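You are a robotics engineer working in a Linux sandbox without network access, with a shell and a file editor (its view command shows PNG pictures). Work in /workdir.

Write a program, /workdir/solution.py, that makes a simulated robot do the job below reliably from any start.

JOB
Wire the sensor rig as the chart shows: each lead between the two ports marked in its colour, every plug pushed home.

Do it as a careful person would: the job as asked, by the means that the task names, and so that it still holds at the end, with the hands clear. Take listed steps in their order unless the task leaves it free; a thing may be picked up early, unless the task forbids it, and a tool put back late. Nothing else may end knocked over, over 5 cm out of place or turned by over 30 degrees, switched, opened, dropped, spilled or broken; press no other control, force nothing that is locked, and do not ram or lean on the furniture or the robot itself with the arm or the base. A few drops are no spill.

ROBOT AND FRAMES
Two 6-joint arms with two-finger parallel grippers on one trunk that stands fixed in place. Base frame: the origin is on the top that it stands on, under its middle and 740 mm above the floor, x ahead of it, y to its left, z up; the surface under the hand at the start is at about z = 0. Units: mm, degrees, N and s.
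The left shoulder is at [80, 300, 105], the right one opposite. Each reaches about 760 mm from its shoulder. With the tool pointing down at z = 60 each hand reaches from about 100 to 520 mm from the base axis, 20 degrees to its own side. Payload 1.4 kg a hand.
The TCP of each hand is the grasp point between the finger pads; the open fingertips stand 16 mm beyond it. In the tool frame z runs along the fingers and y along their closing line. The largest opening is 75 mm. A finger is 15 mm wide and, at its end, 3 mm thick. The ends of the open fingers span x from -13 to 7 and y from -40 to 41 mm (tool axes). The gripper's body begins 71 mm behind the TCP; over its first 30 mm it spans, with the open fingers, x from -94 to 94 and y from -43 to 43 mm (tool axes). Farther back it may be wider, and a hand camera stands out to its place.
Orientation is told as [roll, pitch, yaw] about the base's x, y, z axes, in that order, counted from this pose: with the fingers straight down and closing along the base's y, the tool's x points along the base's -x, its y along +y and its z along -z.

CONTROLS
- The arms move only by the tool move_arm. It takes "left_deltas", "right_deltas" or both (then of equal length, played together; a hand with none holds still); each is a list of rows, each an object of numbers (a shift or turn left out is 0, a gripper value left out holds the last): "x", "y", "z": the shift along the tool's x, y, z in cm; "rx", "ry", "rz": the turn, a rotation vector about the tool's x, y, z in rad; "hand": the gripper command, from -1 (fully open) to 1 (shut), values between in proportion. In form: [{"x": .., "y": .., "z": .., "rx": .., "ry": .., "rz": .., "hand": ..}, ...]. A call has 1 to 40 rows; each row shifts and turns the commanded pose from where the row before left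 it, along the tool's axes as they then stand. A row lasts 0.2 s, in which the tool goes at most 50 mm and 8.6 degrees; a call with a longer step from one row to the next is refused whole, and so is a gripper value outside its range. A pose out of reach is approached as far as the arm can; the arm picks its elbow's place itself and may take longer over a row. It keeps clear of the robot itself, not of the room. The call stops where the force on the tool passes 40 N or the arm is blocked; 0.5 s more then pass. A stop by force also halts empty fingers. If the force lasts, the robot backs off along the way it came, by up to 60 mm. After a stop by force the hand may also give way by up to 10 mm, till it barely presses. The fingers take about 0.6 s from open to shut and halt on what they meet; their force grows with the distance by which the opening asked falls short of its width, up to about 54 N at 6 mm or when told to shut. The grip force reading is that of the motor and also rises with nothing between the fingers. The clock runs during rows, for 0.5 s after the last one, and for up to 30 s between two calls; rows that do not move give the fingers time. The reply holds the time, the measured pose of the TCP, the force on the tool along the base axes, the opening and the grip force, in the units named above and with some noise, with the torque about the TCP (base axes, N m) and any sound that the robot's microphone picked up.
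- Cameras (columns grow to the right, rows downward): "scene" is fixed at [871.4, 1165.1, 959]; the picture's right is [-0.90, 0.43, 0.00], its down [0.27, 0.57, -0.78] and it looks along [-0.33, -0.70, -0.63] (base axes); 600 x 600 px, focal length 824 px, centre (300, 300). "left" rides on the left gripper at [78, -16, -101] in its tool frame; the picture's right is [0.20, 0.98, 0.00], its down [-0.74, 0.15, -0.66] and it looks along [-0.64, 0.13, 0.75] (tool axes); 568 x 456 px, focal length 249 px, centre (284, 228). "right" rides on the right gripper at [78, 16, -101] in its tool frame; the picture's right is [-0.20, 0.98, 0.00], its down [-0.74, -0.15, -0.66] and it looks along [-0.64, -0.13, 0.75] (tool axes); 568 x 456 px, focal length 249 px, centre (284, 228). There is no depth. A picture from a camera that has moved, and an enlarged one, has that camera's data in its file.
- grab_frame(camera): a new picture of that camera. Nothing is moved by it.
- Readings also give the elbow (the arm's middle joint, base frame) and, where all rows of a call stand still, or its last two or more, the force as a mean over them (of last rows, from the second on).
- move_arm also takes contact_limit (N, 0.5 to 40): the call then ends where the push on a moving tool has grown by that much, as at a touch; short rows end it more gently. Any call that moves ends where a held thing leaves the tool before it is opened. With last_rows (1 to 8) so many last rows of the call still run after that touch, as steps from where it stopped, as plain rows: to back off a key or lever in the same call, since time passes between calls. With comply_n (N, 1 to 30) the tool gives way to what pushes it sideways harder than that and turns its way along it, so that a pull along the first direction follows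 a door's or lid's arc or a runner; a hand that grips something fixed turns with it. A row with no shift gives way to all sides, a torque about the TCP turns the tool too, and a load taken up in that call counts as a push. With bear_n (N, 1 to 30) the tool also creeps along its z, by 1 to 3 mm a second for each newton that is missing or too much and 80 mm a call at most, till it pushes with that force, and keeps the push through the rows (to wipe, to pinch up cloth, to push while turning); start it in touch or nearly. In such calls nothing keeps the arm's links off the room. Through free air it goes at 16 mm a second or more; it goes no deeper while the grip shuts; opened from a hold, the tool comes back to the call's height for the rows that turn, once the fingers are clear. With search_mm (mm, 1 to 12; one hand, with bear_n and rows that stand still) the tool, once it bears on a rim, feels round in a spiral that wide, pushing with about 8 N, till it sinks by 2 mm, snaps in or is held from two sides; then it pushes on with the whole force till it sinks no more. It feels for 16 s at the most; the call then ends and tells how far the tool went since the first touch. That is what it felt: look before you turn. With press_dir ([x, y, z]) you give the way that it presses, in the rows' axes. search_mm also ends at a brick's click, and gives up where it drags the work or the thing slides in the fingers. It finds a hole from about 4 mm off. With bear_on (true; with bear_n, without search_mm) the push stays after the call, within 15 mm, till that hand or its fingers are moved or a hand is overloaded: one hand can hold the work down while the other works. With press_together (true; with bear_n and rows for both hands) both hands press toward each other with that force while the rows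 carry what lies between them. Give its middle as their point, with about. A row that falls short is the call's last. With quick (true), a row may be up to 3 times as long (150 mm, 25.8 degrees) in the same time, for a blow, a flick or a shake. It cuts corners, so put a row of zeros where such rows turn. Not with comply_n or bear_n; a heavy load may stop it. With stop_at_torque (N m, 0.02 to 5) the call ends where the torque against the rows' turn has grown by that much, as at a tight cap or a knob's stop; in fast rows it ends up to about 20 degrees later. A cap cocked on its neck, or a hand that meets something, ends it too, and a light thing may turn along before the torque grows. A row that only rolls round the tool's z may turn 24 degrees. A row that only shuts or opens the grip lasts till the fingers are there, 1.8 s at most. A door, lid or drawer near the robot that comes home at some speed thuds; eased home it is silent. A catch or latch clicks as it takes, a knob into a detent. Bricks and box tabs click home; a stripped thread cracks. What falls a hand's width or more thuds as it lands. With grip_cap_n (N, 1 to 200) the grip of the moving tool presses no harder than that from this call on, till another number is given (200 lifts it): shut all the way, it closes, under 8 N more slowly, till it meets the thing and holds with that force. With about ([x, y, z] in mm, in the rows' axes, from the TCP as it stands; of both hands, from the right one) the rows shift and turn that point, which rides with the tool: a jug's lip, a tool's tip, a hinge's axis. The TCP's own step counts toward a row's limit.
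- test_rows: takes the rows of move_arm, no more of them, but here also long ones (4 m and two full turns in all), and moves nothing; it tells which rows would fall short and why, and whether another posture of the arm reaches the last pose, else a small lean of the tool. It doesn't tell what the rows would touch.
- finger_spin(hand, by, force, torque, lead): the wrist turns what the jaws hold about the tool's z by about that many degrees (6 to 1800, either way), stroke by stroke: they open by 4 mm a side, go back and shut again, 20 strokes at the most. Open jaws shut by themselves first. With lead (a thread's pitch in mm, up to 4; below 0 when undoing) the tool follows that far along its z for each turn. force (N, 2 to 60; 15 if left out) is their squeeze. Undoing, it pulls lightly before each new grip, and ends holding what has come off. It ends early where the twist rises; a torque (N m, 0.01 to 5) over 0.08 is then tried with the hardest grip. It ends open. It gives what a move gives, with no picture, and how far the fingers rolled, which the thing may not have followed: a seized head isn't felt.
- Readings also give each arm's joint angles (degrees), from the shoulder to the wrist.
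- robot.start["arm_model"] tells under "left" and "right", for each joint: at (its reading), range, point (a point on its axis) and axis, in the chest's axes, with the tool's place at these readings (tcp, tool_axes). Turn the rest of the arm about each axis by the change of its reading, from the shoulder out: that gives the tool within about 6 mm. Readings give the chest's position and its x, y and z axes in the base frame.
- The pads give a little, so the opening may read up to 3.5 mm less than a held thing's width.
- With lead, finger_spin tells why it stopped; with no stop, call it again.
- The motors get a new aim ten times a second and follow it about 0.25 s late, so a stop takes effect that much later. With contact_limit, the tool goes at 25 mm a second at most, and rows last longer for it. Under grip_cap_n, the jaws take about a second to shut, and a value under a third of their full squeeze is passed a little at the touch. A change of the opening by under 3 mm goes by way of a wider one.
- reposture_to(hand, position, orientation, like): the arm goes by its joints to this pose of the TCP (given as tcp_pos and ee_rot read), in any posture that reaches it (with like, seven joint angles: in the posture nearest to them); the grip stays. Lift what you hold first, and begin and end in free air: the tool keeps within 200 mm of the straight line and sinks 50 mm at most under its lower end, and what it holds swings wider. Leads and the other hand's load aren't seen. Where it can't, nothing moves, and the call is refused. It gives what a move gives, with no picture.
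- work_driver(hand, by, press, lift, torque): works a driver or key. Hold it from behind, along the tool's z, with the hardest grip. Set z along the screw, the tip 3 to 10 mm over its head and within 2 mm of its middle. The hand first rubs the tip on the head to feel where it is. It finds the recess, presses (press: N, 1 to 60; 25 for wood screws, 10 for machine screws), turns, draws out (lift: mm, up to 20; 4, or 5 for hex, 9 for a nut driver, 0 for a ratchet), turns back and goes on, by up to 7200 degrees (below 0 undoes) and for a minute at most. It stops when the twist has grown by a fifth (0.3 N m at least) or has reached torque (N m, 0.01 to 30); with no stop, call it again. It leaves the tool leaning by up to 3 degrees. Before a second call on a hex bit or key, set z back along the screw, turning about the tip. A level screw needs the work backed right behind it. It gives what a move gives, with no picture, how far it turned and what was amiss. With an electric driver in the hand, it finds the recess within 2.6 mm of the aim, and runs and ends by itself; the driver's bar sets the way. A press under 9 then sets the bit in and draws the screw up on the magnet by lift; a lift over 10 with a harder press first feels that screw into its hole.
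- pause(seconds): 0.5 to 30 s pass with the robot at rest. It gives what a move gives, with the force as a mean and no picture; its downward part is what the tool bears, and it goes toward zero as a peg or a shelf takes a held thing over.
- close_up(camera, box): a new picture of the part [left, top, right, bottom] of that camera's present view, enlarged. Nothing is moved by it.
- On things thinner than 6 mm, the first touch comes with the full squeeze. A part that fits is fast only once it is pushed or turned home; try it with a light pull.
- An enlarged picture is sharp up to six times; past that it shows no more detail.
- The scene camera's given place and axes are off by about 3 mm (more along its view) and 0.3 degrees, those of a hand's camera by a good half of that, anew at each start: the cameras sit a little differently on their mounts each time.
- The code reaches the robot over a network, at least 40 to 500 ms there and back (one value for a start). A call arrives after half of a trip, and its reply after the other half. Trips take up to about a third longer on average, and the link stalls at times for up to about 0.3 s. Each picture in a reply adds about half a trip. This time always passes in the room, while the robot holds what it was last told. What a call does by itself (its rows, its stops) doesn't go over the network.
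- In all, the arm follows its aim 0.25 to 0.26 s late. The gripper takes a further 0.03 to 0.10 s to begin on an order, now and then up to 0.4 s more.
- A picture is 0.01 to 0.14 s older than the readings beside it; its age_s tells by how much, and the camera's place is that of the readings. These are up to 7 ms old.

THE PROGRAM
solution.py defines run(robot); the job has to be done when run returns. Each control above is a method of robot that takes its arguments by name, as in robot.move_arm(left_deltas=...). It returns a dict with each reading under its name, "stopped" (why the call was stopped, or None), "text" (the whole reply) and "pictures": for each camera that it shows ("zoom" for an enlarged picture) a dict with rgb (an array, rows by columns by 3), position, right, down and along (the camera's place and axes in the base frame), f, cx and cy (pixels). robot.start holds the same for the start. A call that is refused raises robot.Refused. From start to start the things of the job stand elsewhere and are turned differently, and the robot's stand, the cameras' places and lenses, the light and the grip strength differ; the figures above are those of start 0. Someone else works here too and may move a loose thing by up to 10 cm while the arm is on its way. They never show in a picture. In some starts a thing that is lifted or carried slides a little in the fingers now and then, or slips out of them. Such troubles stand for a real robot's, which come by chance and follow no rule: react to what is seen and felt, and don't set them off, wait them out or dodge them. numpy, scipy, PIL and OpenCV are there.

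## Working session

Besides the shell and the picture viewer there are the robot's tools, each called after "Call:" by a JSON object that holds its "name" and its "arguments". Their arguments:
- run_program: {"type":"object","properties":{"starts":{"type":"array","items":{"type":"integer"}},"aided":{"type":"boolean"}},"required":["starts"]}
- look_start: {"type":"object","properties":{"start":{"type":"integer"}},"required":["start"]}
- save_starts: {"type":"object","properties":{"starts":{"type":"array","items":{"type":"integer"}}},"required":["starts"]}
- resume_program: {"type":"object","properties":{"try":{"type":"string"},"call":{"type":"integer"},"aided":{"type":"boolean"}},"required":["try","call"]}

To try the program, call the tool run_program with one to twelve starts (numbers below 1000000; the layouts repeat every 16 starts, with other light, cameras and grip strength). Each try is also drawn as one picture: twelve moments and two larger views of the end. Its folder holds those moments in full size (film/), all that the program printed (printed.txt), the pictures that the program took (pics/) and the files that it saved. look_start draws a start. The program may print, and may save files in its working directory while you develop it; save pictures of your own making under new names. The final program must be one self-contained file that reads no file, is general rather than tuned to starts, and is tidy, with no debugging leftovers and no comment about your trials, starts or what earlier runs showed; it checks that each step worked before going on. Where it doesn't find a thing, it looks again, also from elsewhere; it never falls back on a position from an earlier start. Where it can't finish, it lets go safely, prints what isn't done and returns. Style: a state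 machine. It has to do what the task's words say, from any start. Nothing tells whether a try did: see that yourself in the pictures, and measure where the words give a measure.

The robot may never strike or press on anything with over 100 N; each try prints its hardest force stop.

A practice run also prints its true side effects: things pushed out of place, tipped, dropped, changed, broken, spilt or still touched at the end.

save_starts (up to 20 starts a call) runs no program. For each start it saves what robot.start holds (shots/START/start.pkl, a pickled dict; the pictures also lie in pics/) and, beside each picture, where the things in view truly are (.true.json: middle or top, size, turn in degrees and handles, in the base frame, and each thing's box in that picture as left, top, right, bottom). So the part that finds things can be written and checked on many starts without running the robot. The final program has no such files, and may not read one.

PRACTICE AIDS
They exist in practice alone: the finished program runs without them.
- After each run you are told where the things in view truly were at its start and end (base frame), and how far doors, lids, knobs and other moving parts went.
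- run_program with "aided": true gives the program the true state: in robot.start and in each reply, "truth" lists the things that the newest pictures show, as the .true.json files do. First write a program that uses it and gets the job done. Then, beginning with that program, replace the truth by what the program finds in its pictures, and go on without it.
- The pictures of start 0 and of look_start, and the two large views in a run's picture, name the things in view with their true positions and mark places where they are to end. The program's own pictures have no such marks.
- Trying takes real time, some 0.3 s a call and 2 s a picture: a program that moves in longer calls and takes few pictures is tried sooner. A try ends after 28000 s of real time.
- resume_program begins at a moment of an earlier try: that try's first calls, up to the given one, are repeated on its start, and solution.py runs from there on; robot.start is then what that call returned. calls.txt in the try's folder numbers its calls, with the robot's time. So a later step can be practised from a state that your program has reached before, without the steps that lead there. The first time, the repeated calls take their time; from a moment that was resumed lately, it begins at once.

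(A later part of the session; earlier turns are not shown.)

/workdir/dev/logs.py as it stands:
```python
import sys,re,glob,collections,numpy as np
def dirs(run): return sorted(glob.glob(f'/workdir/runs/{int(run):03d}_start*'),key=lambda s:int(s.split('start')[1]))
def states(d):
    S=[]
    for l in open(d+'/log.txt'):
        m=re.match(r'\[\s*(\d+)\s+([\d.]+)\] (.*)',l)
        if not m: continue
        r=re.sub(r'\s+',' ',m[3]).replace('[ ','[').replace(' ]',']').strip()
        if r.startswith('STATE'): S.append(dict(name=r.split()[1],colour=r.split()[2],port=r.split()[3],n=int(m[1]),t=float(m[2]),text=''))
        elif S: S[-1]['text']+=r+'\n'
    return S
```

```bash
cd /workdir && cat src/5_plan.py; cat dev/dbg.py
```

```text
# ------------------------------------------------------------------- planning

Grasp = namedtuple("Grasp", "pose above opening cost usable")
Stroke = namedtuple("Stroke", "site outside poses tip push")

CABLE_REACH = 310.0
GRASP_TILT, GRASP_SLIDE = 5.0, -12.0
# A plug's lean from upright while it is turned in a corner and the tool keeps its tilt.
LEANS = np.array([56.0, 43.0, 30.0, 30.0, 30.0, 30.0])
# The share that is made by then of the tool's own turn, and of the plug's way into the grip.
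TILT_SHARES = np.array([0.0, 0.0, 0.0, 0.35, 0.7, 1.0])
SINK_SHARES = np.array([0.0, 0.1, 0.2, 0.45, 0.75, 1.0])
# A plug turns in the grip about this point of its own; it is to end at this angle and depth.
PIVOT, LAST_ANGLE, LAST_DEPTH = np.array([-12.0, 0.0, 0.0]), 8.0, 12.0
MOTOR_RADIUS = 58.0
# Corners that a plug can be turned in, as (x, y, z, azimuth into the wall): under the blocks'
# tall walls, and under the plate's low edge, which the fingers can pass over.
WALLS = [(-153, -78, 8, 0), (153, -78, 8, 180), (-153, -66, 8, 0), (153, -66, 8, 180),
         (-149, 72, 8, 0), (149, 72, 8, 180), (-108, -33, 8, -90), (0, -33, 8, -90), (108, -33, 8, -90),
         (-175, -74, 0, 0), (175, -74, 0, 180), (-175, -10, 0, 0), (175, -10, 0, 180)]


def hand_spheres(opening):
    """The hand, its camera and the wrist as spheres (x, y, z, radius) in the tool's frame."""
    finger = np.array([(-11.5, 14.5, 1.5), (-3, 14.5, 1.5), (5.5, 14.5, 1.5), (4.5, 6, 3), (-5, 6, 3),
                       (-19, 6, 3), (3, -5, 5), (-13, -5, 5), (-31, -4, 4), (1, -20, 8), (-22, -20, 8),
                       (-50, -19, 6), (-2, -42, 12), (-36, -42, 12), (-69, -36, 8), (-88, -52, 10)])
    spheres = [(x, side * (opening / 2 + r), z, r) for side in (-1, 1) for x, z, r in finger]
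    spheres += [(x, y, -78, 22) for x in (-72, -44, -16) for y in (-22, 22)]
    return np.array(spheres + [(*LENS, 21), (40, -10, -112, 10), (-44, 0, -120, 35), (-44, 0, -166, 62)])


class Room:
    """What stands round the arm, and the plans that keep clear of it."""

    def __init__(self, arm):
        self.arm = arm
        self.chart = None
        self.standing = {}

    def columns(self):
        """Round things as (foot, radius, height, lean): the robot's own parts, and plugs in ports."""
        foot, base = self.arm.foot(), self.arm.base()
        post, other_foot = base[:3, 3], apply(base, self.arm.chain.points[0] * [1, -1, 0])
        own = [(foot, 72.0, 120.0, 0.0), (foot, 48.0, 170.0, 0.0), (other_foot, 85.0, 900.0, 0.0),
               (post, 54.0, 75.0, 0.0), (post + 19 * base[:3, 0], 30.0, 900.0, -0.315 * base[:3, 0])]
        return own + [(PORTS[port], PORT_KINDS[port].width / 2, TOP + BODY + SLEEVE + 4, 0.0)
                      for port in self.standing]

    def distance(self, points, blocks=BLOCKS):
        distances = [points[..., 2]] + [box_distance(points, block) for block in blocks]
        for foot, radius, height, lean in self.columns():
            aside = np.linalg.norm((points - foot - lean * points[..., 2:])[..., :2], axis=-1) - radius
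            over = points[..., 2] - height
            distances.append(np.where(over > 0, np.hypot(np.maximum(aside, 0), over), aside))
        if self.chart is None:
            distances.append(190.0 - points[..., 1])
        else:
            sheet = np.array([[*-CHART_HALF, -120], [*CHART_HALF, 4]])
            distances.append(box_distance(apply(invert(self.chart), points), sheet))
        return np.min(distances, 0)

    def clearance(self, T, opening, blocks=BLOCKS):
        """The gap between the hand, at each of these poses, and everything else."""
        spheres = hand_spheres(opening)
        centres = np.einsum("...ij,mj->...mi", T[..., :3, :3], spheres[:, :3]) + T[..., None, :3, 3]
        return np.minimum((self.distance(centres, blocks) - spheres[:, 3]).min(-1),
                          self.distance(self.arm.wrist_motors(T)).min(-1) - MOTOR_RADIUS)

    def slack(self, T):
        return self.arm.chain.slack(self.arm.joints(T))

    def route(self, T, height):
        """Joint angles up to `height`, across and down to the pose; drawn in where room is short."""
        arm, ways = self.arm, []
        for cost, (reach, drift) in enumerate(((1000, 0), (420, 0), (340, 0), (1000, 70), (1000, 140), (300, 140))):
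            up, over = (arm.raised(shifted(end, -drift * heading(azimuth(end[:3, 3]))), height, reach)
                        for end in (arm.tool(arm.goal), T))
            way = arm.straight(arm.goal, arm.tool(up)) + arm.swing(up, over, height) + arm.straight(over, T)
            lack = np.maximum(12 - self.clearance(arm.tool(np.array(way)), arm.opening), 0)
            ways.append((np.sum(lack ** 2) / 10 + cost, way))
            if not lack.any():
                break
        return min(ways, key=lambda way: way[0])[1]

    def inward(self, place):
        return azimuth(self.arm.foot() - place)

    def viewpoint(self, target, distance=230.0, slew=0.0, tilt=None, lowest=125.0):
        """A pose from which the hand camera sees the target, clear of the fingers."""
        slews, tilts, distances = np.array(list(product(
            range(-90, 91, 15), range(-70, 31, 5), range(150, 460, 20))), float).T
        R = tool_axes(self.inward(target) + slews, tilts)
        sight = R @ unit([-0.32, 0.065, 1.0])
        poses = frame(R, target - distances[:, None] * sight - R @ LENS)
        slant = np.degrees(np.arccos(-sight[:, 2])) / 4 if tilt is None else abs(tilts - tilt)
        costs = slant + abs(distances - distance) / 8 + abs(slews - slew) / 3
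        usable = np.nonzero((self.slack(poses) > 3) & (poses[:, 2, 3] > lowest))[0]
        usable = usable[np.argsort(costs[usable])][:400]
        clear = usable[self.clearance(poses[usable], FULL_OPENING) > 15]
        return poses[clear[0]] if len(clear) else None

    def grasp(self, plug, kind, refused=(), beside=np.zeros((0, 3)), like=None):
        """The best way to take a lying plug; it is `usable` if the plug can be turned from it."""
        flips, skews, tilts, rolls, slides = np.array(list(product(
            (0, 180), (0, 12, -12, 24, -24, 36, -36), range(-45, 26, 5),
            (0, 10, -10, 20, -20), (0, -3, 5, 10, 17))), float).T
        axis = plug[:3, 0]
        level = euler("ZY", azimuth(axis), -np.degrees(np.arcsin(axis[2])))
        width = kind.thickness if abs(plug[:3, 1] @ level[:, 2]) > 0.85 else kind.width
        R = level @ euler("X", rolls) @ tool_axes(flips + skews, tilts)
        poses = placed(R, PINCH, plug[:3, 3] + (GRASP_SLIDE + slides[:, None]) * axis)
        underside = (kind.thickness + kind.width - width) / 2
        depth = (level[:, 2] @ R) @ (FINGERTIP - PINCH).T
        sink = np.maximum(depth.min(1) + underside + 2.0, -6) * np.cos(np.radians(rolls)) ** 2
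        poses = shifted(poses, -sink[:, None] * level[:, 2])
        lift = unit(UP - R[:, :, 1] * R[:, 2:, 1])
        aboves = shifted(poses, 35 * lift)
        usable = (flips == 0) & (tilts >= -5) & (slides < 10)
        costs = (0.4 * abs(tilts - GRASP_TILT) + 0.9 * abs(skews) + 0.8 * abs(rolls) + 1.5 * abs(slides)
                 + 30 * ~usable + 10 * (flips > 0))
        for pose in refused:
            costs += 25 * (np.sum(R * pose[:3, :3], (1, 2)) > 2.9)
            costs += 15 * (np.linalg.norm(poses[:, :3, 3] - pose[:3, 3], axis=-1) < 8)
        if like is not None:
            costs += 12 * (np.sum(R * like[:3, :3], (1, 2)) < 2.8)
        reachable = np.nonzero((self.slack(poses) > 2.5) & (self.slack(aboves) > 0))[0]
        choice = None
        for chunk in np.array_split(reachable[np.argsort(costs[reachable])], len(reachable) // 200 + 1):
            if not len(chunk) or choice is not None and choice.cost < costs[chunk[0]]:
                break
            for gap in (8.0, 4.5):
                room = np.min([self.clearance(shifted(poses[chunk], up * lift[chunk]), width + 2 * gap)
                               for up in (8.5, 20, 35)], 0)
                x, y, _ = np.moveaxis((beside - poses[chunk, None, :3, 3]) @ R[chunk], -1, 0)
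                swept = np.sum((abs(x + 3) < 12) & (abs(y) < width / 2 + gap + 3), -1)
                total = (costs[chunk] + 2 * (8 - gap) + 5 * np.maximum(5 - room, 0) + 1000 * (room < 0.5)
                         + np.minimum(1.5 * swept, 60))
                i = chunk[np.argmin(total)]
                if total.min() < (1000 if choice is None else choice.cost):
                    choice = Grasp(poses[i], aboves[i], width + 2 * gap, total.min(), bool(usable[i]))
        return choice

    def stroke(self, held, kind, tether, refused):
        """An arc round the held plug's tip, in the corner under a wall, that swings the plug upright."""
        angle, pivot = plug_angle(held), apply(held, PIVOT)
        low = angle < 52
        sites, skews, steeper, last_tilts, run_ups = np.array(list(product(
            [i for i, wall in enumerate(WALLS) if low == (wall[2] == 0)],
            (0, 10, -10, 20, -20), (0, 8, -6), (9, 3, -3, -10), (65, 30)))).T
        nooks, intos = np.array(WALLS, float)[sites, :3], np.array(WALLS, float)[sites, 3]
        tilts = np.clip(LEANS[0] - steeper - angle, -44, np.minimum(last_tilts, -5))
        leans = np.minimum(LEANS[:, None], angle + tilts)
        leans[0] = angle + tilts
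        leans += TILT_SHARES[:, None] * (LAST_ANGLE + last_tilts - leans[-1])
        tilts = tilts + TILT_SHARES[:, None] * (last_tilts - tilts)
        sinks = SINK_SHARES * max(pivot[2] - PIVOT[0] - LAST_DEPTH, 1.5)
        tips = pivot + (tip_of(kind)[0] - PIVOT[0] - sinks[:, None, None]) * euler("Y", leans - tilts)[..., 2]
        places = nooks + (kind.rim[on_edge(held)] / 2 - 1) * (
            abs(np.sin(np.radians(leans)))[..., None] * UP - np.cos(np.radians(leans))[..., None] * heading(intos))
        places[0] += (-1.0 if low else 5.0) * UP - 9 * heading(intos)
        R = tool_axes(intos + skews, tilts)
        poses = frame(R, places - np.einsum("...ij,...j", R, tips))
        outside = shifted(poses[0], run_ups[:, None] * (0.45 * UP - heading(intos + skews)))
        room = np.minimum(self.clearance(np.array([outside, poses[0]]), self.arm.opening).min(0),
                          self.clearance(poses[[2, -1]], self.arm.opening, BLOCKS[:-1] * low).min(0))
        slack = np.minimum(self.slack(poses).min(0), self.slack(outside))
        costs = (np.linalg.norm(places[0] - self.arm.tool()[:3, 3], axis=-1) / 12 + 0.6 * abs(skews)
                 + 0.8 * abs(steeper) - last_tilts + 3 * np.maximum(7 - room, 0) + (0.05 if low else -0.25) * run_ups
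                 + 6 * np.sum(sites[:, None] == refused, -1) + 30 * (intos == -90) + 6 * (nooks[:, 1] > 0)
                 + 3 * np.maximum(12 - slack, 0) + 1000 * ((room < 0) | (slack < 2)))
        if tether is not None:
            costs += np.maximum(np.linalg.norm(places[0] - tether, axis=-1) - CABLE_REACH + 60, 0)
        i = np.argmin(costs)
        if costs[i] > 900:
            return None
        return Stroke(sites[i], outside[i], poses[:, i], apply(held, tip_of(kind)), heading(intos[i]))

    def seating(self, held, kind, port):
        """The tool's pose that puts the held plug home in the port with the least twist, or None."""
        spins = np.arange(0, 360, 180.0 if kind is USB else 7.5)
        poses = np.array([seated(port, spin) for spin in spins]) @ invert(held)
        room = self.clearance(shifted(poses, 4 * UP), self.arm.opening + 10)
        slack = np.minimum(self.slack(poses), self.slack(shifted(poses, (kind.tip + 15) * UP)))
        twists = wrap(azimuth(poses[:, :3, 0]) - azimuth(self.arm.tool(self.arm.goal)[:3, 0]))
        costs = (abs(twists) / 8 + 2 * np.maximum(10 - room, 0) + np.maximum(10 - slack, 0)
                 + 1000 * ((slack < 1) | (room < -2)))
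        return poses[np.argmin(costs)] if costs.min() < 1000 else None

    def lay_down(self, held, kind, tether, refused, free_table):
        """A pose that lays the held plug on free table, where it can be taken well."""
        here, angle = self.arm.tool() @ held, plug_angle(held)
        level = np.clip(np.sign(angle) * 90 - angle, -45, 25)
        xs, ys, slews, tilts = np.array(list(product(range(-380, 381, 20), range(-260, 121, 20), range(-100, 101, 20),
                                                     np.unique([level, min(level, -5), level / 2]))), float).T
        places = np.stack([xs, ys, np.full_like(xs, kind.thickness / 2 + 3)], -1)
        facings = self.inward(places) + slews
        poses = placed(tool_axes(facings + 180 * (angle < 0), tilts), held[:3, 3], places)
        lowest = poses[:, 2:3, :3] @ np.vstack([FINGERTIP, *(apply(held, part) for part in PARTS[kind])]).T
        poses = shifted(poses, (1 - lowest.min(-1) - poses[:, 2:3, 3]) * UP)
        retakes = [placed(tool_axes(facings + slip, 0.0), PINCH, places) for slip in (-12, 12)]
        ways = places - here[:3, 3]
        costs = (np.linalg.norm(ways, axis=1) / 10 + abs(wrap(facings - azimuth(here[:3, 0]))) / 5
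                 + abs(wrap(facings - azimuth(ways))) / 10 + abs(slews) / 8 + abs(tilts - level) / 2
                 + np.maximum(45 - free_table(places + 8 * heading(facings)), 0))
        for place in refused:
            costs += 30 * (np.linalg.norm(places - place, axis=1) < 50)
        if tether is not None:
            spans = np.linalg.norm(places - tether, axis=1)
            costs += (np.maximum(spans - CABLE_REACH + 20, 0) + np.maximum(260 - spans, 0) / 4
                      + abs(wrap(facings - azimuth(places - tether))) / 3)
        good = (self.slack(poses) > 3) & (self.slack(retakes[0]) > 3) & (self.slack(retakes[1]) > 3)
        good &= (box_distance(places, PLATE) > 40) & (self.distance(places + 60 * UP) > 55)
        for i in np.nonzero(good)[0][np.argsort(costs[good])][:300]:
            if min(self.clearance(shifted(T[i], 12 * UP), 30.0) for T in (poses, *retakes)) > 6:
                return poses[i]
        return None



# ======================= development wrapper (never part of the final file)
import pickle, os, time, traceback, json
np.set_printoptions(precision=1, suppress=True, linewidth=200)
CFG = json.load(open('/workdir/dev/cfg.json'))
START = os.path.basename(os.getcwd()).split('start')[-1]
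CFG.update(CFG.get('by', {}).get(START, {}))
class Proxy:
    def __init__(s, robot, n=0):
        s._r, s.n, s.t, s.truth, s.Refused = robot, n, 0, None, robot.Refused
        s.start = robot.start
    def __getattr__(s, name):
        def f(**kw):
            s.n += 1
            r = getattr(s._r, name)(**kw); s.t = r.get('time_s', s.t)
            if r.get('truth'): s.truth = r['truth']
            if r.get('heard'): log('  heard', r['heard'])
            if r.get('stopped'): log('  STOPPED', r['stopped'].split('; the commanded')[0].replace('stopped in ', '').replace(' (left hand)', ''))
            for k in r:
                if 'out of reach' in k: log('  SHORT', k, r[k])
            return r
        return f
LOG = open('log.txt', 'w'); PX = None; JOB = None; NV = [0]; MOVES = []
def log(*a):
    LOG.write(f'[{PX.n:4d} {PX.t:6.1f}] ' + ' '.join(f'{x:.2f}' if isinstance(x, float) else str(x) for x in a) + '\n'); LOG.flush()
def pp(T): return f'{T[:3,3]} az {azimuth(T[:3,0]):.0f} el {np.degrees(np.arcsin(T[2,0])):.0f} roll {np.degrees(np.arcsin(T[2,1])):.0f}'
def truth_near(T):
    if not PX.truth: return ''
    c = apply(T, [(JOB.kind.tip - 10) / 2, 0, 0]); B = JOB.arm.base()
    things = PX.truth['things'] if isinstance(PX.truth, dict) else PX.truth
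    ts = [t for t in things if t['name'] == JOB.colour + ' plug' and 'centre' in t]
    if not ts: return 'T none'
    t = min(ts, key=lambda t: np.linalg.norm(apply(B, t['centre']) - c))
    return f"T dz {c[2] - t['centre'][2]:.1f} dxy {(c - apply(B, t['centre']))[:2].round()} tilt {np.degrees(np.arccos(-T[2, 0])):.1f}/{t.get('tilt')}"
def wrapf(owner, name, after):
    f = owner[name] if isinstance(owner, dict) else getattr(owner, name)
    def g(*a, **k):
        t = time.process_time(); r = f(*a, **k); after(r, time.process_time() - t, *a, **k); return r
    if isinstance(owner, dict): owner[name] = g
    else: setattr(owner, name, g)
def save_view(v, dt, eyes, cam, *a):
    v.n = PX.n; os.makedirs('v', exist_ok=True); A = eyes.arm
    if cam != 'scene' and JOB.held is not None: log('    drift', A.tool()[:3, 3] - A.tool(A.chain.inverse(A.read))[:3, 3])
    pickle.dump(dict(png=cv2.imencode('.png', v.rgb, [cv2.IMWRITE_PNG_COMPRESSION, 1])[1], pose=v.pose, focal=v.focal, centre=v.centre, cam=cam, tool=A.tool(), q=A.q, opening=A.opening,
                     colour=JOB.colour, port=JOB.port, held=JOB.held, standing=dict(JOB.room.standing), chart=JOB.room.chart, base=A.base(), truth=PX.truth), open(f'v/{PX.n:04d}.pkl', 'wb'))
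wrapf(Eyes, 'look', save_view); wrapf(Eyes, 'look_at', save_view)
G = globals()
wrapf(G, 'fit_loose_plug', lambda r, dt, v, m, k, *a: log(f'  loose v{v.n} q {r.quality:.2f}', pp(r.pose), f'({dt:.1f}s)', truth_near(r.pose)))
FITS = []
wrapf(G, 'fit_held_plug', lambda r, dt, v, m, k, *a: FITS.append((r, dt, v, k, a[1])))
def log_fits(*_, **__):
    for n, (r, dt, v, k, e) in enumerate(sorted(FITS, key=lambda f: -f[0].score - 3.5 * (f is FITS[0]))):
        log(f'  {"alt" if n else "held"} v{v.n} q {r.quality:.2f} phi {plug_angle(e):.0f}>{plug_angle(r.pose):.1f} c', r.pose[:3, 3], 'tip', apply(r.pose, tip_of(k)), 'o', JOB.arm.opening, f'({dt:.1f}s) sc {r.score:.0f}', truth_near(JOB.arm.tool() @ r.pose))
    FITS.clear()
wrapf(Job, 'see_held', log_fits)
wrapf(G, 'fit_standing_plug', lambda r, dt, v, m, p: log(f'  stands v{v.n} port {p} q {r.quality:.2f}', r.pose[:3, 3] - seated(p)[:3, 3]))
wrapf(G, 'thick_spots', lambda r, dt, v, m, k: log(f'  spots v{v.n}', [p[:2].round().astype(int).tolist() for p in r][:8]))
wrapf(G, 'find_ports', lambda r, dt, v, reach: log(f'  ports {len(r)} reach {reach} miss', np.round(max([np.linalg.norm(v.on_level(u, TOP) - PORTS[p]) for p, u in r.items()] or [0]), 1), f'({dt:.1f}s)'))
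wrapf(G, 'read_chart', lambda r, dt, v, g: log('  chart', r, pp(g)))
wrapf(G, 'port_sightings', lambda r, dt, v, p, reach: (JOB.held is not None or reach == 2) and log('  port', [(np.round(a - PORTS[p], 1)[:2].tolist(), round(b, 2)) for a, b in r]))
wrapf(Arm, 'learn', lambda r, dt, a, v, px: log('  learn', a.errors.round(2).tolist(), f'({dt:.1f}s)'))
wrapf(Room, 'grasp', lambda r, dt, *a: log('  grasp', r and (pp(r.pose), r.opening, round(r.cost), r.usable).__repr__(), f'({dt:.1f}s)'))
wrapf(Room, 'stroke', lambda r, dt, *a: log('  stroke', r and ((*WALLS[r.site][:2], WALLS[r.site][3]), round(np.degrees(np.arcsin(r.poses[-1][2, 0]))), round(np.linalg.norm(r.tip - PINCH)), pp(r.poses[0])).__repr__(), f'({dt:.1f}s)'))
wrapf(Room, 'lay_down', lambda r, dt, *a: log('  laydown', None if r is None else pp(r), f'({dt:.1f}s)'))
def after_follow(r, dt, A, path, step=ROW_STEP, rest=0, lean=0.0, opening=None):
    T, W = A.tool(), A.tool(path[-1]); MOVES.append((PX.n, np.array(path), A.trim.copy(), np.array(lean), A.q.copy(), r, rest))
    extra = '' if JOB.held is None else f"tip {apply(T @ JOB.held, tip_of(JOB.kind))}"
    log('    move', pp(W), 'err', T[:3, 3] - W[:3, 3], f'{separation(T, W)[1]:.1f}deg', 'LEAN' if np.any(lean) else '', 'o', A.opening, extra)
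wrapf(Arm, 'follow', after_follow)
SHOTS = []
def stroke_shot(r, dt, A, path, step=ROW_STEP, rest=0, lean=0.0, opening=None):
    if not (CFG.get('shots') and np.any(lean) and JOB.tether is not None and len(SHOTS) < CFG['shots']): return
    q = A.q; ims = []
    for cam, rad in (('left', 42), ('scene', 130)):
        v = JOB.eyes.look_at(cam, apply(A.tool(), (2, 0, 16)), rad); im = np.clip(255 * (v.rgb / 255.) ** 0.6, 0, 255).astype(np.uint8)
        ims.append(cv2.resize(im, (240, 192 if cam == 'left' else 240), interpolation=cv2.INTER_AREA))
    A.q = q; im = np.vstack(ims); cv2.putText(im, f'{PX.n} o{A.opening}', (4, 14), 0, 0.5, (255, 255, 0), 1); SHOTS.append(im)
    cv2.imwrite('shots.png', np.hstack(SHOTS)[..., ::-1])
wrapf(Arm, 'follow', stroke_shot)
for nm in ('seek', 'press'): wrapf(Arm, nm, lambda r, dt, A, *a, nm=nm: log('    ' + nm, a, r, 'tip', apply(A.tool() @ JOB.held, tip_of(JOB.kind)) - PORTS[JOB.port]))
wrapf(Arm, 'grip', lambda r, dt, A, o, cap=None: log('    grip', o, cap, '->', A.opening))
_back_off = Job.back_off
def _step(self, state):
    try: return state()
    except (Blocked, ValueError) as e:
        if not isinstance(e, Blocked): log('VALUEERROR', traceback.format_exc())
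        self.blockings += 1
        return self.back_off if self.blockings < MOST_BLOCKINGS else self.give_up
Job.step = _step
def snapshot(job, name):
    d = lambda o, skip: {k: v for k, v in o.__dict__.items() if k not in skip and not callable(v)}
    os.makedirs('st', exist_ok=True)
    pickle.dump(dict(state=name, job=d(job, ('robot', 'arm', 'eyes', 'room', 'sounds')), arm=d(job.arm, ('robot', 'sounds', 'chain')), eyes=d(job.eyes, ('robot', 'arm', 'first')), room=d(job.room, ('arm',))), open(f'st/{PX.n:04d}.pkl', 'wb'))
def run(robot):
    global PX, JOB
    cv2.setNumThreads(1)
    PX = Proxy(robot); res = None
    if 'arm_model' not in robot.start or CFG.get('resume'):
        res = CFG['resume']; PX.start = pickle.load(open(f'/workdir/{res[0]}/start.pkl', 'rb')); PX.n = res[1]
    pickle.dump(dict(PX.start), open('start.pkl', 'wb'))
    JOB = job = Job(PX); state = job.prepare
    if res:
        k = max(int(f[:4]) for f in os.listdir(f'/workdir/{res[0]}/st') if int(f[:4]) <= res[1])
        S = pickle.load(open(f'/workdir/{res[0]}/st/{k:04d}.pkl', 'rb'))
        for key, o in dict(job=job, arm=job.arm, eyes=job.eyes, room=job.room).items(): o.__dict__.update(S[key])
        if k != res[1]: job.arm.note(robot.start); job.arm.aim, job.arm.goal = job.arm.read, job.arm.q
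        state = getattr(job, CFG.get('state') or S['state'])
    G.update(CFG.get('set', {}))
    log(os.getcwd())
    if CFG.get('exp'):
        try: exec(open('/workdir/dev/' + CFG['exp']).read(), dict(G, job=job, arm=job.arm, robot=PX, PX=PX))
        except Exception: print(traceback.format_exc()[-900:])
        return
    t0 = time.time(); seq = []; n0 = len(job.room.standing); tt = None
    try:
        while state is not None:
            name = state.__name__; snapshot(job, name); tt = PX.t if tt is None or tt == 0 else tt
            log('STATE', name, job.colour, job.port); seq.append(name if name != 'choose' else '|')
            if name == 'choose' and CFG.get('only'): job.wiring = {c: job.wiring[c] for c in CFG['only']}
            if name == 'search' and job.tether is not None and job.colour in CFG.get('hoist', []): CFG['hoist'].remove(job.colour); state = job.hoist; continue
            if name == 'choose' and CFG.get('survey') and job.room.standing and len(job.room.standing) % CFG['survey'] == 0:
                try:
                    for sl in (-60, 0, 60):
                        job.arm.grip(75.) if sl == -60 else None
                        if job.visit((0, -10, 70), distance=380, slew=sl, tilt=-25, lowest=215): log('  survey', sl, PX.n + 1, pp(job.arm.tool())); job.eyes.look('left')
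                except Blocked: log('survey blocked')
            if name == 'choose' and CFG.get('film', True) and job.room.standing:
                v = job.eyes.look_at('scene', np.array([0, -30., 0]), 300); cv2.imwrite(f'film_{PX.n:04d}.jpg', v.rgb[..., ::-1])
            if name == CFG.get('exp_at'):
                exec(open('/workdir/dev/' + CFG['exp_file']).read(), dict(G, job=job, arm=job.arm, robot=PX, PX=PX)); state = None; break
            if name == CFG.get('stop') or len(job.room.standing) - n0 >= CFG.get('plugs', 99) and name == 'choose' and job.open_ports() or PX.t - tt > CFG.get('time', 1e9): break
            state = job.step(state)
    except Exception:
        log(traceback.format_exc()); print(traceback.format_exc()[-700:])
    try:
        if state is not None and job.held is None and CFG.get('inspect', True): log('STATE last_inspect x x'); job.inspect()
    except Exception: log(traceback.format_exc())
    pickle.dump(MOVES, open('moves.pkl', 'wb'))
    print(f'plugs {len(job.room.standing)} popped {job.popped()} rounds {sum(job.rounds.values())} sim {PX.t:.0f}s real {time.time() - t0:.0f}s cpu {time.process_time():.0f}s')
```

```bash
cd /workdir/dev && cat rise.py && python3 rise.py 043 2>&1 | tail -40; ls /workdir; cat sm.sh lg.sh
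```

```text
"""events where a seated plug rose or tilted"""
from vw import *
from logs import *
HOME={USB:55.9,SYNC:53.2,POWER:55.4,JACK:45.2}
def scan(dd):
    key=dd; S=states(dd); last={}; out=[]; lastn={}
    for n in numbers(dd):
        d=pickle.load(open(f'{dd}/v/{n:04d}.pkl','rb')); t=d['truth']
        if not t: continue
        t=t['things'] if isinstance(t,dict) else t
        for p in list(last):
            if p not in d['standing']: del last[p]
        for x in t:
            if x['name'].endswith(' plug') and 'centre' in x:
                c=apply(d['base'],x['centre']); p=int(np.argmin(np.linalg.norm((PORTS-c)[:,:2],axis=1)))
                if d['standing'].get(p)==x['name'].split()[0] and np.linalg.norm((PORTS[p]-c)[:2])<25 and x['centre'][2]>40:
                    dz=x['centre'][2]-HOME[PORT_KINDS[p]]; bad=dz>1.3 or x['tilt']>6
                    if bad!=last.get(p,False):
                        st=[f"{s['name']}" for s in S if lastn.get(p,n-30)-12<=s['n']<=n][-4:]
                        out.append(f"   {lastn.get(p)}..{n} port {p} {'UP  ' if bad else 'down'} dz {dz:.0f} tilt {x['tilt']} while {d['colour']}{d['port']} {st}")
                    last[p]=bad; lastn[p]=n
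    return dd[-11:]+' end bad: '+str([p for p in last if last[p]])+'\n'+'\n'.join(out)
from multiprocessing import Pool
for r in Pool(2).map(scan,[d for run in sys.argv[1:] for d in dirs(run)]): print(r.strip())
043_start13 end bad: []
043_start14 end bad: [2]
   162..164 port 2 UP   dz 2 tilt 5 while red8 []
043_start15 end bad: [6, 10]
   536..551 port 3 UP   dz 2 tilt 18 while purple10 ['search', 'pick', 'turn', 'line_up']
   551..553 port 6 UP   dz 1 tilt 12 while purple10 ['line_up', 'touch']
   711..713 port 10 UP   dz 2 tilt 5 while purple0 ['line_up', 'touch']
043_start17 end bad: [3]
   758..775 port 3 UP   dz 1 tilt 8 while purple10 ['search', 'pick', 'turn', 'line_up']
043_start20 end bad: []
   410..428 port 8 UP   dz 1 tilt 7 while blue6 ['search', 'pick', 'turn', 'line_up']
   428..430 port 2 UP   dz 2 tilt 3 while blue6 ['line_up', 'touch']
043_start21 end bad: []
043_start22 end bad: [10]
   610..612 port 10 UP   dz 2 tilt 5 while purple0 ['line_up', 'touch']
043_start24 end bad: []
043_start25 end bad: []
043_start26 end bad: [10]
   566..583 port 10 UP   dz 3 tilt 5 while purple0 ['lay_down', 'pick', 'turn', 'line_up']
043_start27 end bad: []
043_start28 end bad: []
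__pycache__
b.sh
dev
kin.py
mk.sh
mont.py
pics
runs
shots
solution.py
src
src_029
src_030
src_031
src_033
src_040
src_042
src_043
start0
v
#!/bin/bash
# compact story of a run: sm.sh 30_1 [from to]
/workdir/dev/lg.sh $1 ${2:-20} ${3:-99999} 'drift|learn|  over|ports|spots|  grasp|grip|move|chart|survey|STOPPED row|  port ' | python3 -c "
import sys,re
out=[]
for l in sys.stdin:
    m=re.match(r'\[(\d+) ([\d.]+)\] (.*)',l.strip())
    if not m: out.append(l.strip()); continue
    n,t,r=m.groups()
    if r.startswith('STATE'):
        s=r.split()
        if s[1]=='choose': out.append('\n')
        elif s[1] in('search',): out.append(f'\n@{n} {t[:-2]}s SEARCH {s[2]} {s[3]}')
        elif s[1] not in ('turn','push','release'): out.append(f'@{n}{s[1].upper()}')
    elif r.startswith('loose'):
        m=re.match(r'loose v(\d+) q (\S+) \[(\S+) (\S+) (\S+)\] az (\S+) el (\S+) roll (\S+)',r); g=m.groups(); out.append(f'L{g[0]}:{g[1][1:]}({float(g[2]):.0f},{float(g[3]):.0f},{float(g[4]):.0f};{g[5]}' + (f' e{g[6]}' if abs(int(g[6]))>6 else '') + (f' r{g[7]}' if abs(int(g[7]))>8 else '')+')')
    elif r.startswith('held'):
        m=re.match(r'held v(\d+) q (\S+) phi (\S+)>(\S+) c \[(\S+) (\S+) (\S+)\].*?(?:tilt (\S+))?$',r); g=m.groups(); out.append(f'H{g[0]}:'+(f'q{g[1]} ' if float(g[1])<0.8 else '')+f'{g[2]}>{float(g[3]):.0f}c{float(g[4]):.0f},{float(g[6]):.0f}'+(f'[{g[7]}]' if g[7] and '-t' in sys.argv else ''))
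    elif r.startswith('stroke'):
        m=re.match(r'stroke \(\((\S+), (\S+), \S+\), (\S+), .* az (\S+) el (\S+)',r); out.append('W(%s,%s;%s,%s)'%(m[1],m[2],m[4],m[5]) if m else 'W-none')
    elif r.startswith('laydown'):
        m=re.match(r'laydown \[(\S+) (\S+) \S+ az (\S+)',r); out.append(f'->({float(m[1]):.0f},{float(m[2]):.0f};{m[3]})' if m else '->none')
    elif r.startswith('stands'):
        m=re.match(r'stands v(\d+) port (\d+) q (\S+) \[\S+ \S+ (\S+)\]',r); out.append(f'S{m[2]}:{m[3][1:]}/{m[4]}')
    elif r.startswith('heard'): out.append('*'+r[6:]+'*')
    elif r.startswith(('seek','press')): out.append(r.split()[0]+re.search(r'tip (.*)',r)[1])
    else: out.append('!'+r[:110]+'!')
print(re.sub(r'\n\s*\n','\n',' '.join(out)))
" $4
#!/bin/bash
# lg.sh run_start from to [pattern to drop]
r=$(printf "/workdir/runs/%03d_start%s" ${1%_*} ${1#*_})
awk -v a=${2:-0} -v b=${3:-99999} '{n=substr($0,2,4)+0} n>=a && n<=b' $r/log.txt | grep -vE "${4:-^XXX}" | sed -E 's/ +/ /g; s/\[ /[/g; s/ \]/]/g' | cut -c1-170
```

```bash
cd /workdir/dev && python3 pp.py 043 2>&1 | cut -c1-260 | tail -14; ./sm.sh 43_17 304 420 -t; ./sm.sh 43_17 610 720 -t
```

```text
start13 r2@18:207p2L1t3u3X1 r8:82p2L1 g9:61 g4@210:98p2L1t2 y7@267:106u2 y1:68 o11@366:197s4p4 o5:93u2 b6:63 b3:61 p10:61 p0@653:96u2 @699:33I1-
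start14 r2@18:161p2L1t3u2 r8@114:144s2p3L1 g9:56 g4@243:153s2p5L3t3X1B1 y7:68 y1@378:174s2p3L1t2u3 o5:73 o11@518:142p2L1u2 b6@591:124u3 b3:59 p10:58 p0:67 @767:23I1-
start15 r2:66 r8:70 g9@92:144u3 g4:70 y7:64 y1@223:188s2p5L3t2 o5@315:169u4 o11@387:147p3L2u2 b6:65 b3:66 p10@525:70!1 @559:34I1- b3@585:132s3p3t2X1B1 p0@651:140s3p4L1 @721:35I1-
start17 r2:74p2L1 r8@69:101s2p3L1B2 g4@137:115p2L1u2 g9@196:118u2 y7:73 y1@304:300s7p9L2t2u2 o5:82u2 o11@523:107u2 b6:59 b3@610:211s5p5L1t6X3B5 p10:54 p0:59 @818:29I1-
start20 r2:89p2L1 r8:77p2L1 g4:60 g9:76 y7:66B1 y1:84u2 o5:54 o11@333:103p2L1 b6@399:87u2!1 @448:20I1- r8@470:347s23p22X1B2!1A2- b3:82t2 p10:56 p0@787:107u2 r8:69 r8@889:213s12p12!1A1 r2:63 @1010:28I1-
start21 r2:60 r8@50:116s2p3L1 g9:73p2L1 g4:60 y7:63 y1@230:155s3p4L1 o5:75 o11@375:143s2p4L2u2 b6:69 b3:85s2p2 p10:66 p0:94p2L1 @621:33I1-
start22 r2:52 r8:57 g9:79t3B1 g4:50 y7:58 y1:75s2p2 o5:59 o11:74p2L1 b6:52 b3:52 p10@424:103u3 p0@478:271s3p11L8 @620:19I1-
start24 r2:65 r8@54:102p2L1 g9@101:97s3p3t2B3 g4:63 y1:74 y7:65 o5@263:165s2p4L2t2 o11:93 b6@396:133s2p2t2 b3:68 p10:78 p0@555:166p3L2u2 @626:39I1-
start25 r2:66 r8:69 g4:56 g9@148:96u2 y7:54 y1@233:154s3p4L1t3X1 o5:54 o11@369:128p2L1u2 b6@425:56!1 @464:22I1- y7:86 b3:55 p10:57 p10@621:157s2p2L1X1!1A1 p0:61 @746:25I1-
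start26 r2:68p2L1 r8:58 g4:55 g9:63 y1@172:112p2L1t3 y7:71p2L1 o5:66 o11@337:103p2L1u2 b6:55 b3:80p2L1 p10:82t2B1 p0@536:95s2p3L1 @593:21I1-
start27 r2:58 r8:81p2L1 g9:58 g9@131:261s6p12L6t2X1B2!1A1 g4@266:95p2L1 y1:73 y7@364:102p2L1t2 o5:58 o11@467:114p3L2 b6:57 b3@564:281s3p6L3t6X2 p10:57 p0@777:120u3 @832:22I1-
start28 r2:87p2L1 r8:78p2L1 g9:55 g4@158:108u2 y1:66 y7:61 o5@301:707p4L3t4u19 o5@603:96!1A1 o11:92u2 b6:58 b3:78t2 p10:56 p0:79 @898:27I1-
{'prepare': (12, 104), 'find_rig': (12, 31), 'calibrate': (12, 287), 'study_chart': (12, 73), 'choose': (180, 0), 'search': (231, 951), 'pick': (300, 4096), 'turn': (188, 4414), 'line_up': (212, 906), 'touch': (206, 1503), 'push': (206, 2119), 'lost': (12, 6),

@305 521s SEARCH yellow 1 L307:.40(-168,57,27;-70 e39) L308:.14(-68,-40,46;-58) L311:.73(-189,51,8;111 e-7) @311PICK L313:.90(-192,57,6;105) 
@318 541s SEARCH yellow 1 L321:.96(-183,57,6;95) @321PICK L323:.90(-184,58,6;96) 
@338 571s SEARCH yellow 1 L341:.92(-183,60,6;96) @341PICK L343:.87(-184,62,6;97) 
@348 588s SEARCH yellow 1 L351:.94(-181,62,6;93) @351PICK L353:.89(-182,63,6;94) 
@368 617s SEARCH yellow 1 L371:.94(-188,63,6;101) @371PICK L373:.93(-189,65,7;102) 
@378 634s SEARCH yellow 1 L381:.93(-182,67,6;95) @381PICK L383:.92(-186,69,6;96) @397LAY_DOWN ->(-278,-214;69) @401PICK L403:.80(-270,-212,6;-154) H408:85>84c8,12[88.7/90] W(-153,-78;-10,-28)

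@611 1068s SEARCH blue 3 L613:.89(-200,-178,5;-87) @613PICK L615:.90(-218,-182,6;-87) H620:85>90c6,17[91.4/90] W(-149,72;0,-34) !SHORT left hand out of reach, approached as far as the arm can row 11 (row 11: joint 4 at its end (1 is at the! @636BACK_OFF H640:q0.62 20>33c-2,24[18.2/2] W(-175,-74;0,-5) !SHORT left hand out of reach, approached as far as the arm can row 4 (row 4: joint 4 at its end (1 is at the s! @641BACK_OFF H645:q0.67 33>32c-2,25[14.2/13] W(-175,-74;0,-5) H661:q0.31 20>-8c-11,21[8.7/7] !alt v661 q 0.27 phi 32>-8.5 c [-11.2 -0.1 21.] tip [-14.8 -0.1 44.7] o 15.80 (0.8s) sc 31 T dz -3.5 dxy [-19. ! @661LOST @661LAY_DOWN ->(36,-178;-27) @665PICK L667:.00(30,-206,5;0) 
@667 1152s SEARCH blue 3 !SHORT left hand out of reach, approached as far as the arm can row 4 (row 4: joint 4 at its end (1 is at the s! @668BACK_OFF 
@671 1157s SEARCH blue 3 L674:.79(-44,-131,9;69 r81) @674PICK L676:.78(-46,-131,5;73) H681:85>85c4,15[89.0/89] W(-153,-78;20,-23) @686BACK_OFF @689LOST 
@690 1188s SEARCH blue 3 L693:.74(-185,-94,9;37 r73) @693PICK L695:.97(-180,-93,16;37 r41) H700:85>86c6,15[89.4/90] W(-153,-78;20,-24) @708BACK_OFF @711LOST 
@712 1220s SEARCH blue 3 L715:.76(-198,-94,6;36) @715PICK L717:.92(-194,-93,9;34 r50)
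```

```bash
cd /workdir/dev && ./sm.sh 43_22 478 720 -t; ./sm.sh 43_25 621 760 -t
```

```text
@479 746s SEARCH purple 0 L481:.61(183,-1,13;62 e-7 r-12) @481PICK L483:.92(182,-1,9;71 r90) @487LAY_DOWN ->(328,-12;144) @491PICK L493:.91(331,-14,5;27) L495:.94(330,-13,5;27) 
@500 782s SEARCH purple 0 L503:.76(333,-19,5;27) @503PICK L505:.91(332,-18,5;27) @509LAY_DOWN ->(286,47;154) @513PICK L515:.76(286,43,5;50) L517:.92(287,41,5;49) @520LAY_DOWN ->(266,125;161) @524PICK L526:.85(271,120,9;64 r86) L528:.94(271,120,5;62) @532LAY_DOWN ->(233,112;-32) @536PICK L538:.56(239,108,10;-114 r-62) L540:.85(236,114,8;67 r89) @544LAY_DOWN ->(265,125;161) @548PICK L550:.00(278,102,5;100) 
@550 881s SEARCH purple 0 L553:.67(231,92,9;60 r88) @553PICK L555:.85(230,92,8;60 r89) @558LAY_DOWN ->(226,65;162) @562PICK L564:.69(228,67,9;58 r88) L566:.86(228,66,8;57 r89) @570LAY_DOWN ->(248,6;155) @574PICK L576:.87(258,7,9;31 r89) L578:.89(257,6,8;30 r89) @582LAY_DOWN ->(-131,-170;48) @586PICK L588:.97(-133,-176,5;-141) H592:85>85c6,13[89.2/90] W(-153,-66;20,-23) H610:20>23c-9,26[31.6/29] !alt v610 q 1.00 phi 58>67.9 c [-11.9 -0.3 30.] tip [10.3 -0.3 39.] o 15.90 (0.7s) sc 41 T dz -10.7 dxy [-11. -! @610LINE_UP H612:q0.67 23>23c-9,26[0.8/2] @612TOUCH *snap* seek[-2.8 -0.4 -9.1] 
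 @621INSPECT S2:.81/0.9 S8:.45/-0.9 S9:.71/-0.4 S4:.82/-0.4 S7:.52/-0.4 S1:.58/-0. S5:.83/-0.1 S11:.88/-0.4 S6:.77/-0.2 S3:.64/-0.1 S10:.74/3.4 S0:.28/2. S8:.20/-1.5 S7:.62/-0.6 S0:.58/-0.3 S8:.21/-1. S8:.22/-1.9 
 @643FINISH @644REPORT

@622 990s SEARCH purple 0 L624:.50(182,-16,8;66 r84) L627:.34(184,-26,10;-110 r-61) L628:.27(97,-57,48;-33 r90) L631:.00(120,28,13;160) L632:.27(188,-12,8;-37 r90) L633:.33(240,-79,8;-63 r90) L634:.33(240,-79,8;-63 r90) L639:.20(96,-86,48;115 r90) L640:.32(91,-128,8;-75 r88) L641:.30(88,-130,5;-76) L642:.42(182,-14,8;58 r88) L645:.11(179,-13,8;62 r88) @657PUT_ASIDE @657HOIST *pop* ->(276,-118;-25) H667:q0.00 10>12c-3,18[57.4/58] @667LOST @667LAY_DOWN ->(297,-136;-52) @671PICK L673:.57(288,-166,13;-11 e-23 r-13) L675:.73(291,-168,17;-9 e-35 r-11) 
@679 1090s SEARCH purple 10 L682:.76(283,-170,6;-7) @682PICK L684:.61(283,-176,9;1 e-13 r-13) H689:80>79c6,12[77.9/64] W(153,-78;180,-17) H701:20>8c-2,18[16.1/20] !alt v701 q 1.00 phi 58>114.7 c [-8.1 1. 27.6] tip [13.7 1. 17.6] o 15.90 (0.7s) sc 35 T dz -11.0 dxy [-5. 6.] ! @701LINE_UP H703:q0.79 7>10c-5,20[3.0/4] @703TOUCH *snap* seek[0.6 3.3 -8.9] 
@711 1146s SEARCH purple 0 L713:.97(264,-207,5;-69) @713PICK L715:.91(264,-208,5;-69) H720:70>69c7,17[87.8/90] W(153,-78;180,-13) H736:20>18c-8,23[26.7/25] !alt v736 q 1.00 phi 58>106.2 c [-9.9 0.7 26.9] tip [13.1 0.7 20.2] o 15.90 (0.7s) sc 34 T dz -9.8 dxy [-5. 6.]! @736LINE_UP H738:18>21c-9,25[3.6/1] @738TOUCH *snap* seek[0.9 1.5 -8.9] 
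 @747INSPECT S2:.44/-1.4 S8:.00/0. S4:.42/-0.2 S9:.42/-0.8 S1:.88/0.4 S5:.24/-0.9 S11:.46/-0.7 S6:.96/-0.1 S7:.67/-0.9 S3:.28/0.3 S10:.20/0.6 S0:.62/-1.
```

```bash
cd /workdir/dev && ./sm.sh 43_20 440 700 -t | cut -c1-330
```

```text
H440:33>29c-4,30[3.5/6] @440TOUCH *snap* seek[0.4 1.2 -9.5] 
 @449INSPECT S2:.36/-1.9 S8:.00/0. S4:.45/-0.2 S9:.44/-0.5 S7:.41/-1.5 S1:.47/-0.8 S5:.40/0.1 S11:.50/0.2 S6:.32/6.9 S2:.82/-0.1 S4:.55/0.2 S9:.90/0.4 S7:.64/-0.2 S1:.91/-0.1 S5:.55/0.2 S11:.86/1.4 S6:.77/-0.3 S4:.90/-0.6 
@471 755s SEARCH red 8 L473:.45(-74,-122,10;177 e-9) L476:.20(-181,31,6;-6) L477:.21(-171,18,14;-7) L478:.37(-64,165,6;120) L479:.28(-110,-10,14;-37) L482:.45(-173,154,8;-64 e8) L485:.35(-66,8,14;-87) L486:.16(-89,-7,14;-79) *pop* L489:.54(-114,-34,40;-43 e19) @489PICK L491:.40(-123,-16,13;-46) 
@491 782s SEARCH red 8 L494:.70(-81,-17,14;-137) @494PICK L496:.00(-63,-18,14;160) 
@496 792s SEARCH red 8 L499:.15(-184,-69,6;175) L500:.54(2,-19,14;-156) @500PICK L502:.91(-14,2,20;107 e-22) L504:.00(-0,24,14;180) 
@504 812s SEARCH red 8 L507:.33(62,-7,14;33) L508:.36(-51,-135,22;-97 e54) L509:.30(92,37,39;-85 e-20) L510:.21(5,-100,6;12) L514:.20(26,32,46;100) L515:.65(9,-19,32;-136 e20) @515PICK L517:.51(-9,-13,30;-89 e25) L519:.38(-26,-40,46;-31) 
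@519 832s SEARCH red 8 L522:.65(69,-36,53;-158 e-51) @522PICK L524:.38(151,12,17;-164 e-15) 
@524 842s SEARCH red 8 L527:.40(105,-47,46;-63) L528:.32(138,-68,46;-55) L529:.36(112,-98,53;-151 e30) L531:.83(118,-103,55;-138 e35) @531PICK L533:.00(92,-86,14;170) 
@533 856s SEARCH red 8 L536:.33(239,-109,13;-115 e-24) L537:.23(194,-154,6;24) L539:.57(179,-170,19;27 e-38) @539PICK L541:.00(186,-191,6;130) 
@541 869s SEARCH red 8 L544:.34(167,-172,6;-69) L545:.29(115,-85,14;-33) L546:.66(96,-90,52;168 e45) @546PICK L548:.45(79,-70,48;121 e14) 
@548 883s SEARCH red 8 L551:.41(49,-113,18;120 e-16) L552:.33(-71,-83,46;-11) L553:.36(-82,-80,14;-7) L554:.34(88,-156,6;-50) L556:.93(116,-153,22;-59 e-46) @556PICK L558:.00(108,-130,6;-120) 
@558 896s SEARCH red 8 L561:.00(-18,-185,6;130) L562:.00(238,-189,6;0) L563:.10(80,-212,6;170) L564:.33(32,-215,6;38) L566:.22(170,-166,6;-168) L567:.49(125,-201,16;172 e33) L570:.79(90,-132,54;-149 e-43) @570PICK L572:.00(145,-79,14;10) 
@572 914s SEARCH red 8 L575:.21(-18,-208,6;-159) L576:.31(-10,-212,21;-139 e51) L577:.29(-4,-225,73;53 e-62) L578:.17(-72,-244,6;29) L580:.48(153,-201,6;25) L581:.14(119,-209,6;-50) L584:.80(90,-134,51;-156 e-42) @584PICK L586:.00(145,-82,14;10) 
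@586 933s SEARCH red 8 L589:.41(-0,-244,6;40) L590:.19(-3,-259,6;42) L591:.08(-37,-283,6;-162) L592:.06(-63,-299,6;-166) L594:.23(158,-191,6;119) L595:.30(125,-223,6;168) L598:.81(87,-133,47;-161 e-42) @598PICK L600:.00(131,-89,14;-170) @600PUT_ASIDE @600HOIST @604LOST 
@605 960s SEARCH red 2 L608:.25(-68,19,14;2) L609:.35(-90,11,29;-160 e51) L610:.35(-98,10,29;-159 e52) L611:.26(-13,-18,14;152) L613:.62(8,-19,35;-65 e19) @613PICK L615:.29(-12,-14,14;-41) 
@615 973s SEARCH red 8 L618:.50(-50,-124,22;66 e-53) L619:.27(-46,-106,6;33) L620:.19(100,26,14;-84) L621:.62(58,-45,57;-160 e-38) @621PICK L623:.00(92,9,14;-90) 
@623 985s SEARCH red 8 L626:.16(-85,-91,14;22) L627:.16(-153,-105,6;12) L628:.12(22,-109,6;-24) L630:.21(124,-107,6;176) L631:.90(81,-110,28;-64 e45) @631PICK L633:.00(58,-98,14;-30) 
@633 999s SEARCH red 8 L636:.82(125,-128,46;-164 e-52) @636PICK L638:.00(153,-85,14;0) 
@638 1008s SEARCH red 8 L641:.19(-4,-164,52;-177) L642:.25(22,-153,6;-1) L643:.17(-72,-163,6;5) L644:.21(63,-163,6;-32) L646:.34(181,-200,6;-21) L647:.53(134,-200,20;-74 e48) @647PICK L649:.39(106,-180,6;9) 
@649 1023s SEARCH red 8 L652:.23(108,-189,6;138) L653:.34(38,-148,44;8 e-39) L654:.48(205,-213,6;120) L655:.64(194,-221,42;144 e45) @655PICK !SHORT left hand out of reach, approached as far as the arm can row 27 (row 27: the arm would meet the robot's ! @656BACK_OFF 
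@659 1041s SEARCH red 8 L662:.26(349,-109,6;-151) L663:.40(201,-173,7;-164) L664:.31(337,-116,6;-153) L665:.27(189,-41,50;-96 e-29) L667:.95(185,-181,16;81 e-33) @667PICK L669:.39(164,-199,10;-52 e17) 
@669 1055s SEARCH red 8 L672:.40(174,-128,12;-87 e23) L673:.83(248,-171,15;75 e-30) @673PICK L675:.00(250,-158,6;-90) 
@675 1067s SEARCH red 8 L678:.90(276,-196,18;95 e-39) @678PICK L680:.58(296,-204,8;144) L682:.13(272,-180,6;-158) 
@682 1084s SEARCH red 8 !SHORT left hand out of reach, approached as far as the arm can row 2 (row 2: the arm would meet the robot's bo! @683BACK_OFF 
@686 1090s SEARCH red 8 L689:.44(275,-158,6;-107) L690:.39(234,-216,6;-126) L691:.20(235,-214,15;-125 e30) L692:.32(274,-135,24;120 e63) L694:.82(245,-231,6;-140) @694PICK L696:.20(227,-251,6;-73) @696PUT_ASIDE 
@697 1102s SEARCH blue 3 L699:.79(-172,-108,8;-79 r89) @699PICK
```

```bash
cd /workdir/dev && cat vw.py | head -40; python3 vw.py 4 300 43_20:450,475,484,493,555,556,569,630
```

```text
"""helpers: load the program's source and saved views"""
import glob, pickle, os, sys, cv2, numpy as np
np.set_printoptions(precision=2, suppress=True, linewidth=200)
exec(''.join(open(f).read() for f in sorted(glob.glob('/workdir/src/[0-9]*.py'))))
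def rd(run):
    if os.path.isdir(run): return run
    a, b = run.split('_'); return f'/workdir/runs/{int(a):03d}_start{b}'
def load(run, n):
    d = pickle.load(open(f'{rd(run)}/v/{n:04d}.pkl', 'rb'))
    v = View(cv2.imdecode(d['png'], 1), d['pose'], d['focal'], d['centre']); v.d = d; v.n = n
    return v
def numbers(run): return sorted(int(os.path.basename(f)[:4]) for f in glob.glob(rd(run) + '/v/*.pkl'))
def sheet(ims, cols, out='/workdir/v/a.png', labels=None, h=None):
    if h: ims = [cv2.resize(i, None, fx=h / i.shape[0], fy=h / i.shape[0], interpolation=cv2.INTER_AREA) for i in ims]
    H = max(i.shape[0] for i in ims); W = max(i.shape[1] for i in ims); rows = (len(ims) + cols - 1) // cols
    M = np.zeros((rows * H, cols * W, 3), np.uint8)
    for k, i in enumerate(ims):
        i = np.ascontiguousarray(i if i.ndim == 3 else cv2.cvtColor(i, cv2.COLOR_GRAY2RGB))
        if labels: cv2.putText(i, str(labels[k]), (4, 14), 0, 0.5, (0, 0, 0), 3); cv2.putText(i, str(labels[k]), (4, 14), 0, 0.5, (255, 255, 0), 1)
        M[k // cols * H:k // cols * H + i.shape[0], k % cols * W:k % cols * W + i.shape[1]] = i
    cv2.imwrite(out, M[..., ::-1])
def draw(im, v, pose, kind, col=(255, 255, 255)):
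    for part in PARTS[kind]:
        hull = cv2.convexHull((v.project(apply(pose, part)) * 16).astype(np.int32)); cv2.polylines(im, [hull], True, col, 1, cv2.LINE_AA, 4)
    t = v.project(apply(pose, [[15, 0, 0], tip_of(kind)])) * 16; cv2.line(im, tuple(t[0].astype(int)), tuple(t[1].astype(int)), col, 1, cv2.LINE_AA, 4)
if __name__ == '__main__':
    # vw.py cols height run:n,n,n run:n-m ...
    cols, h = int(sys.argv[1]), int(sys.argv[2]); ims, labels = [], []
    for a in sys.argv[3:]:
        run, ns = a.split(':'); al = numbers(run)
        for part in ns.split(','):
            sel = [n for n in al if int(part.split('-')[0]) <= n <= int(part.split('-')[-1])]
            for n in sel:
                v = load(run, n); im = v.rgb.copy(); ims.append(im); labels.append(f'{run}:{n}')
    sheet(ims, cols, labels=labels, h=h)
```

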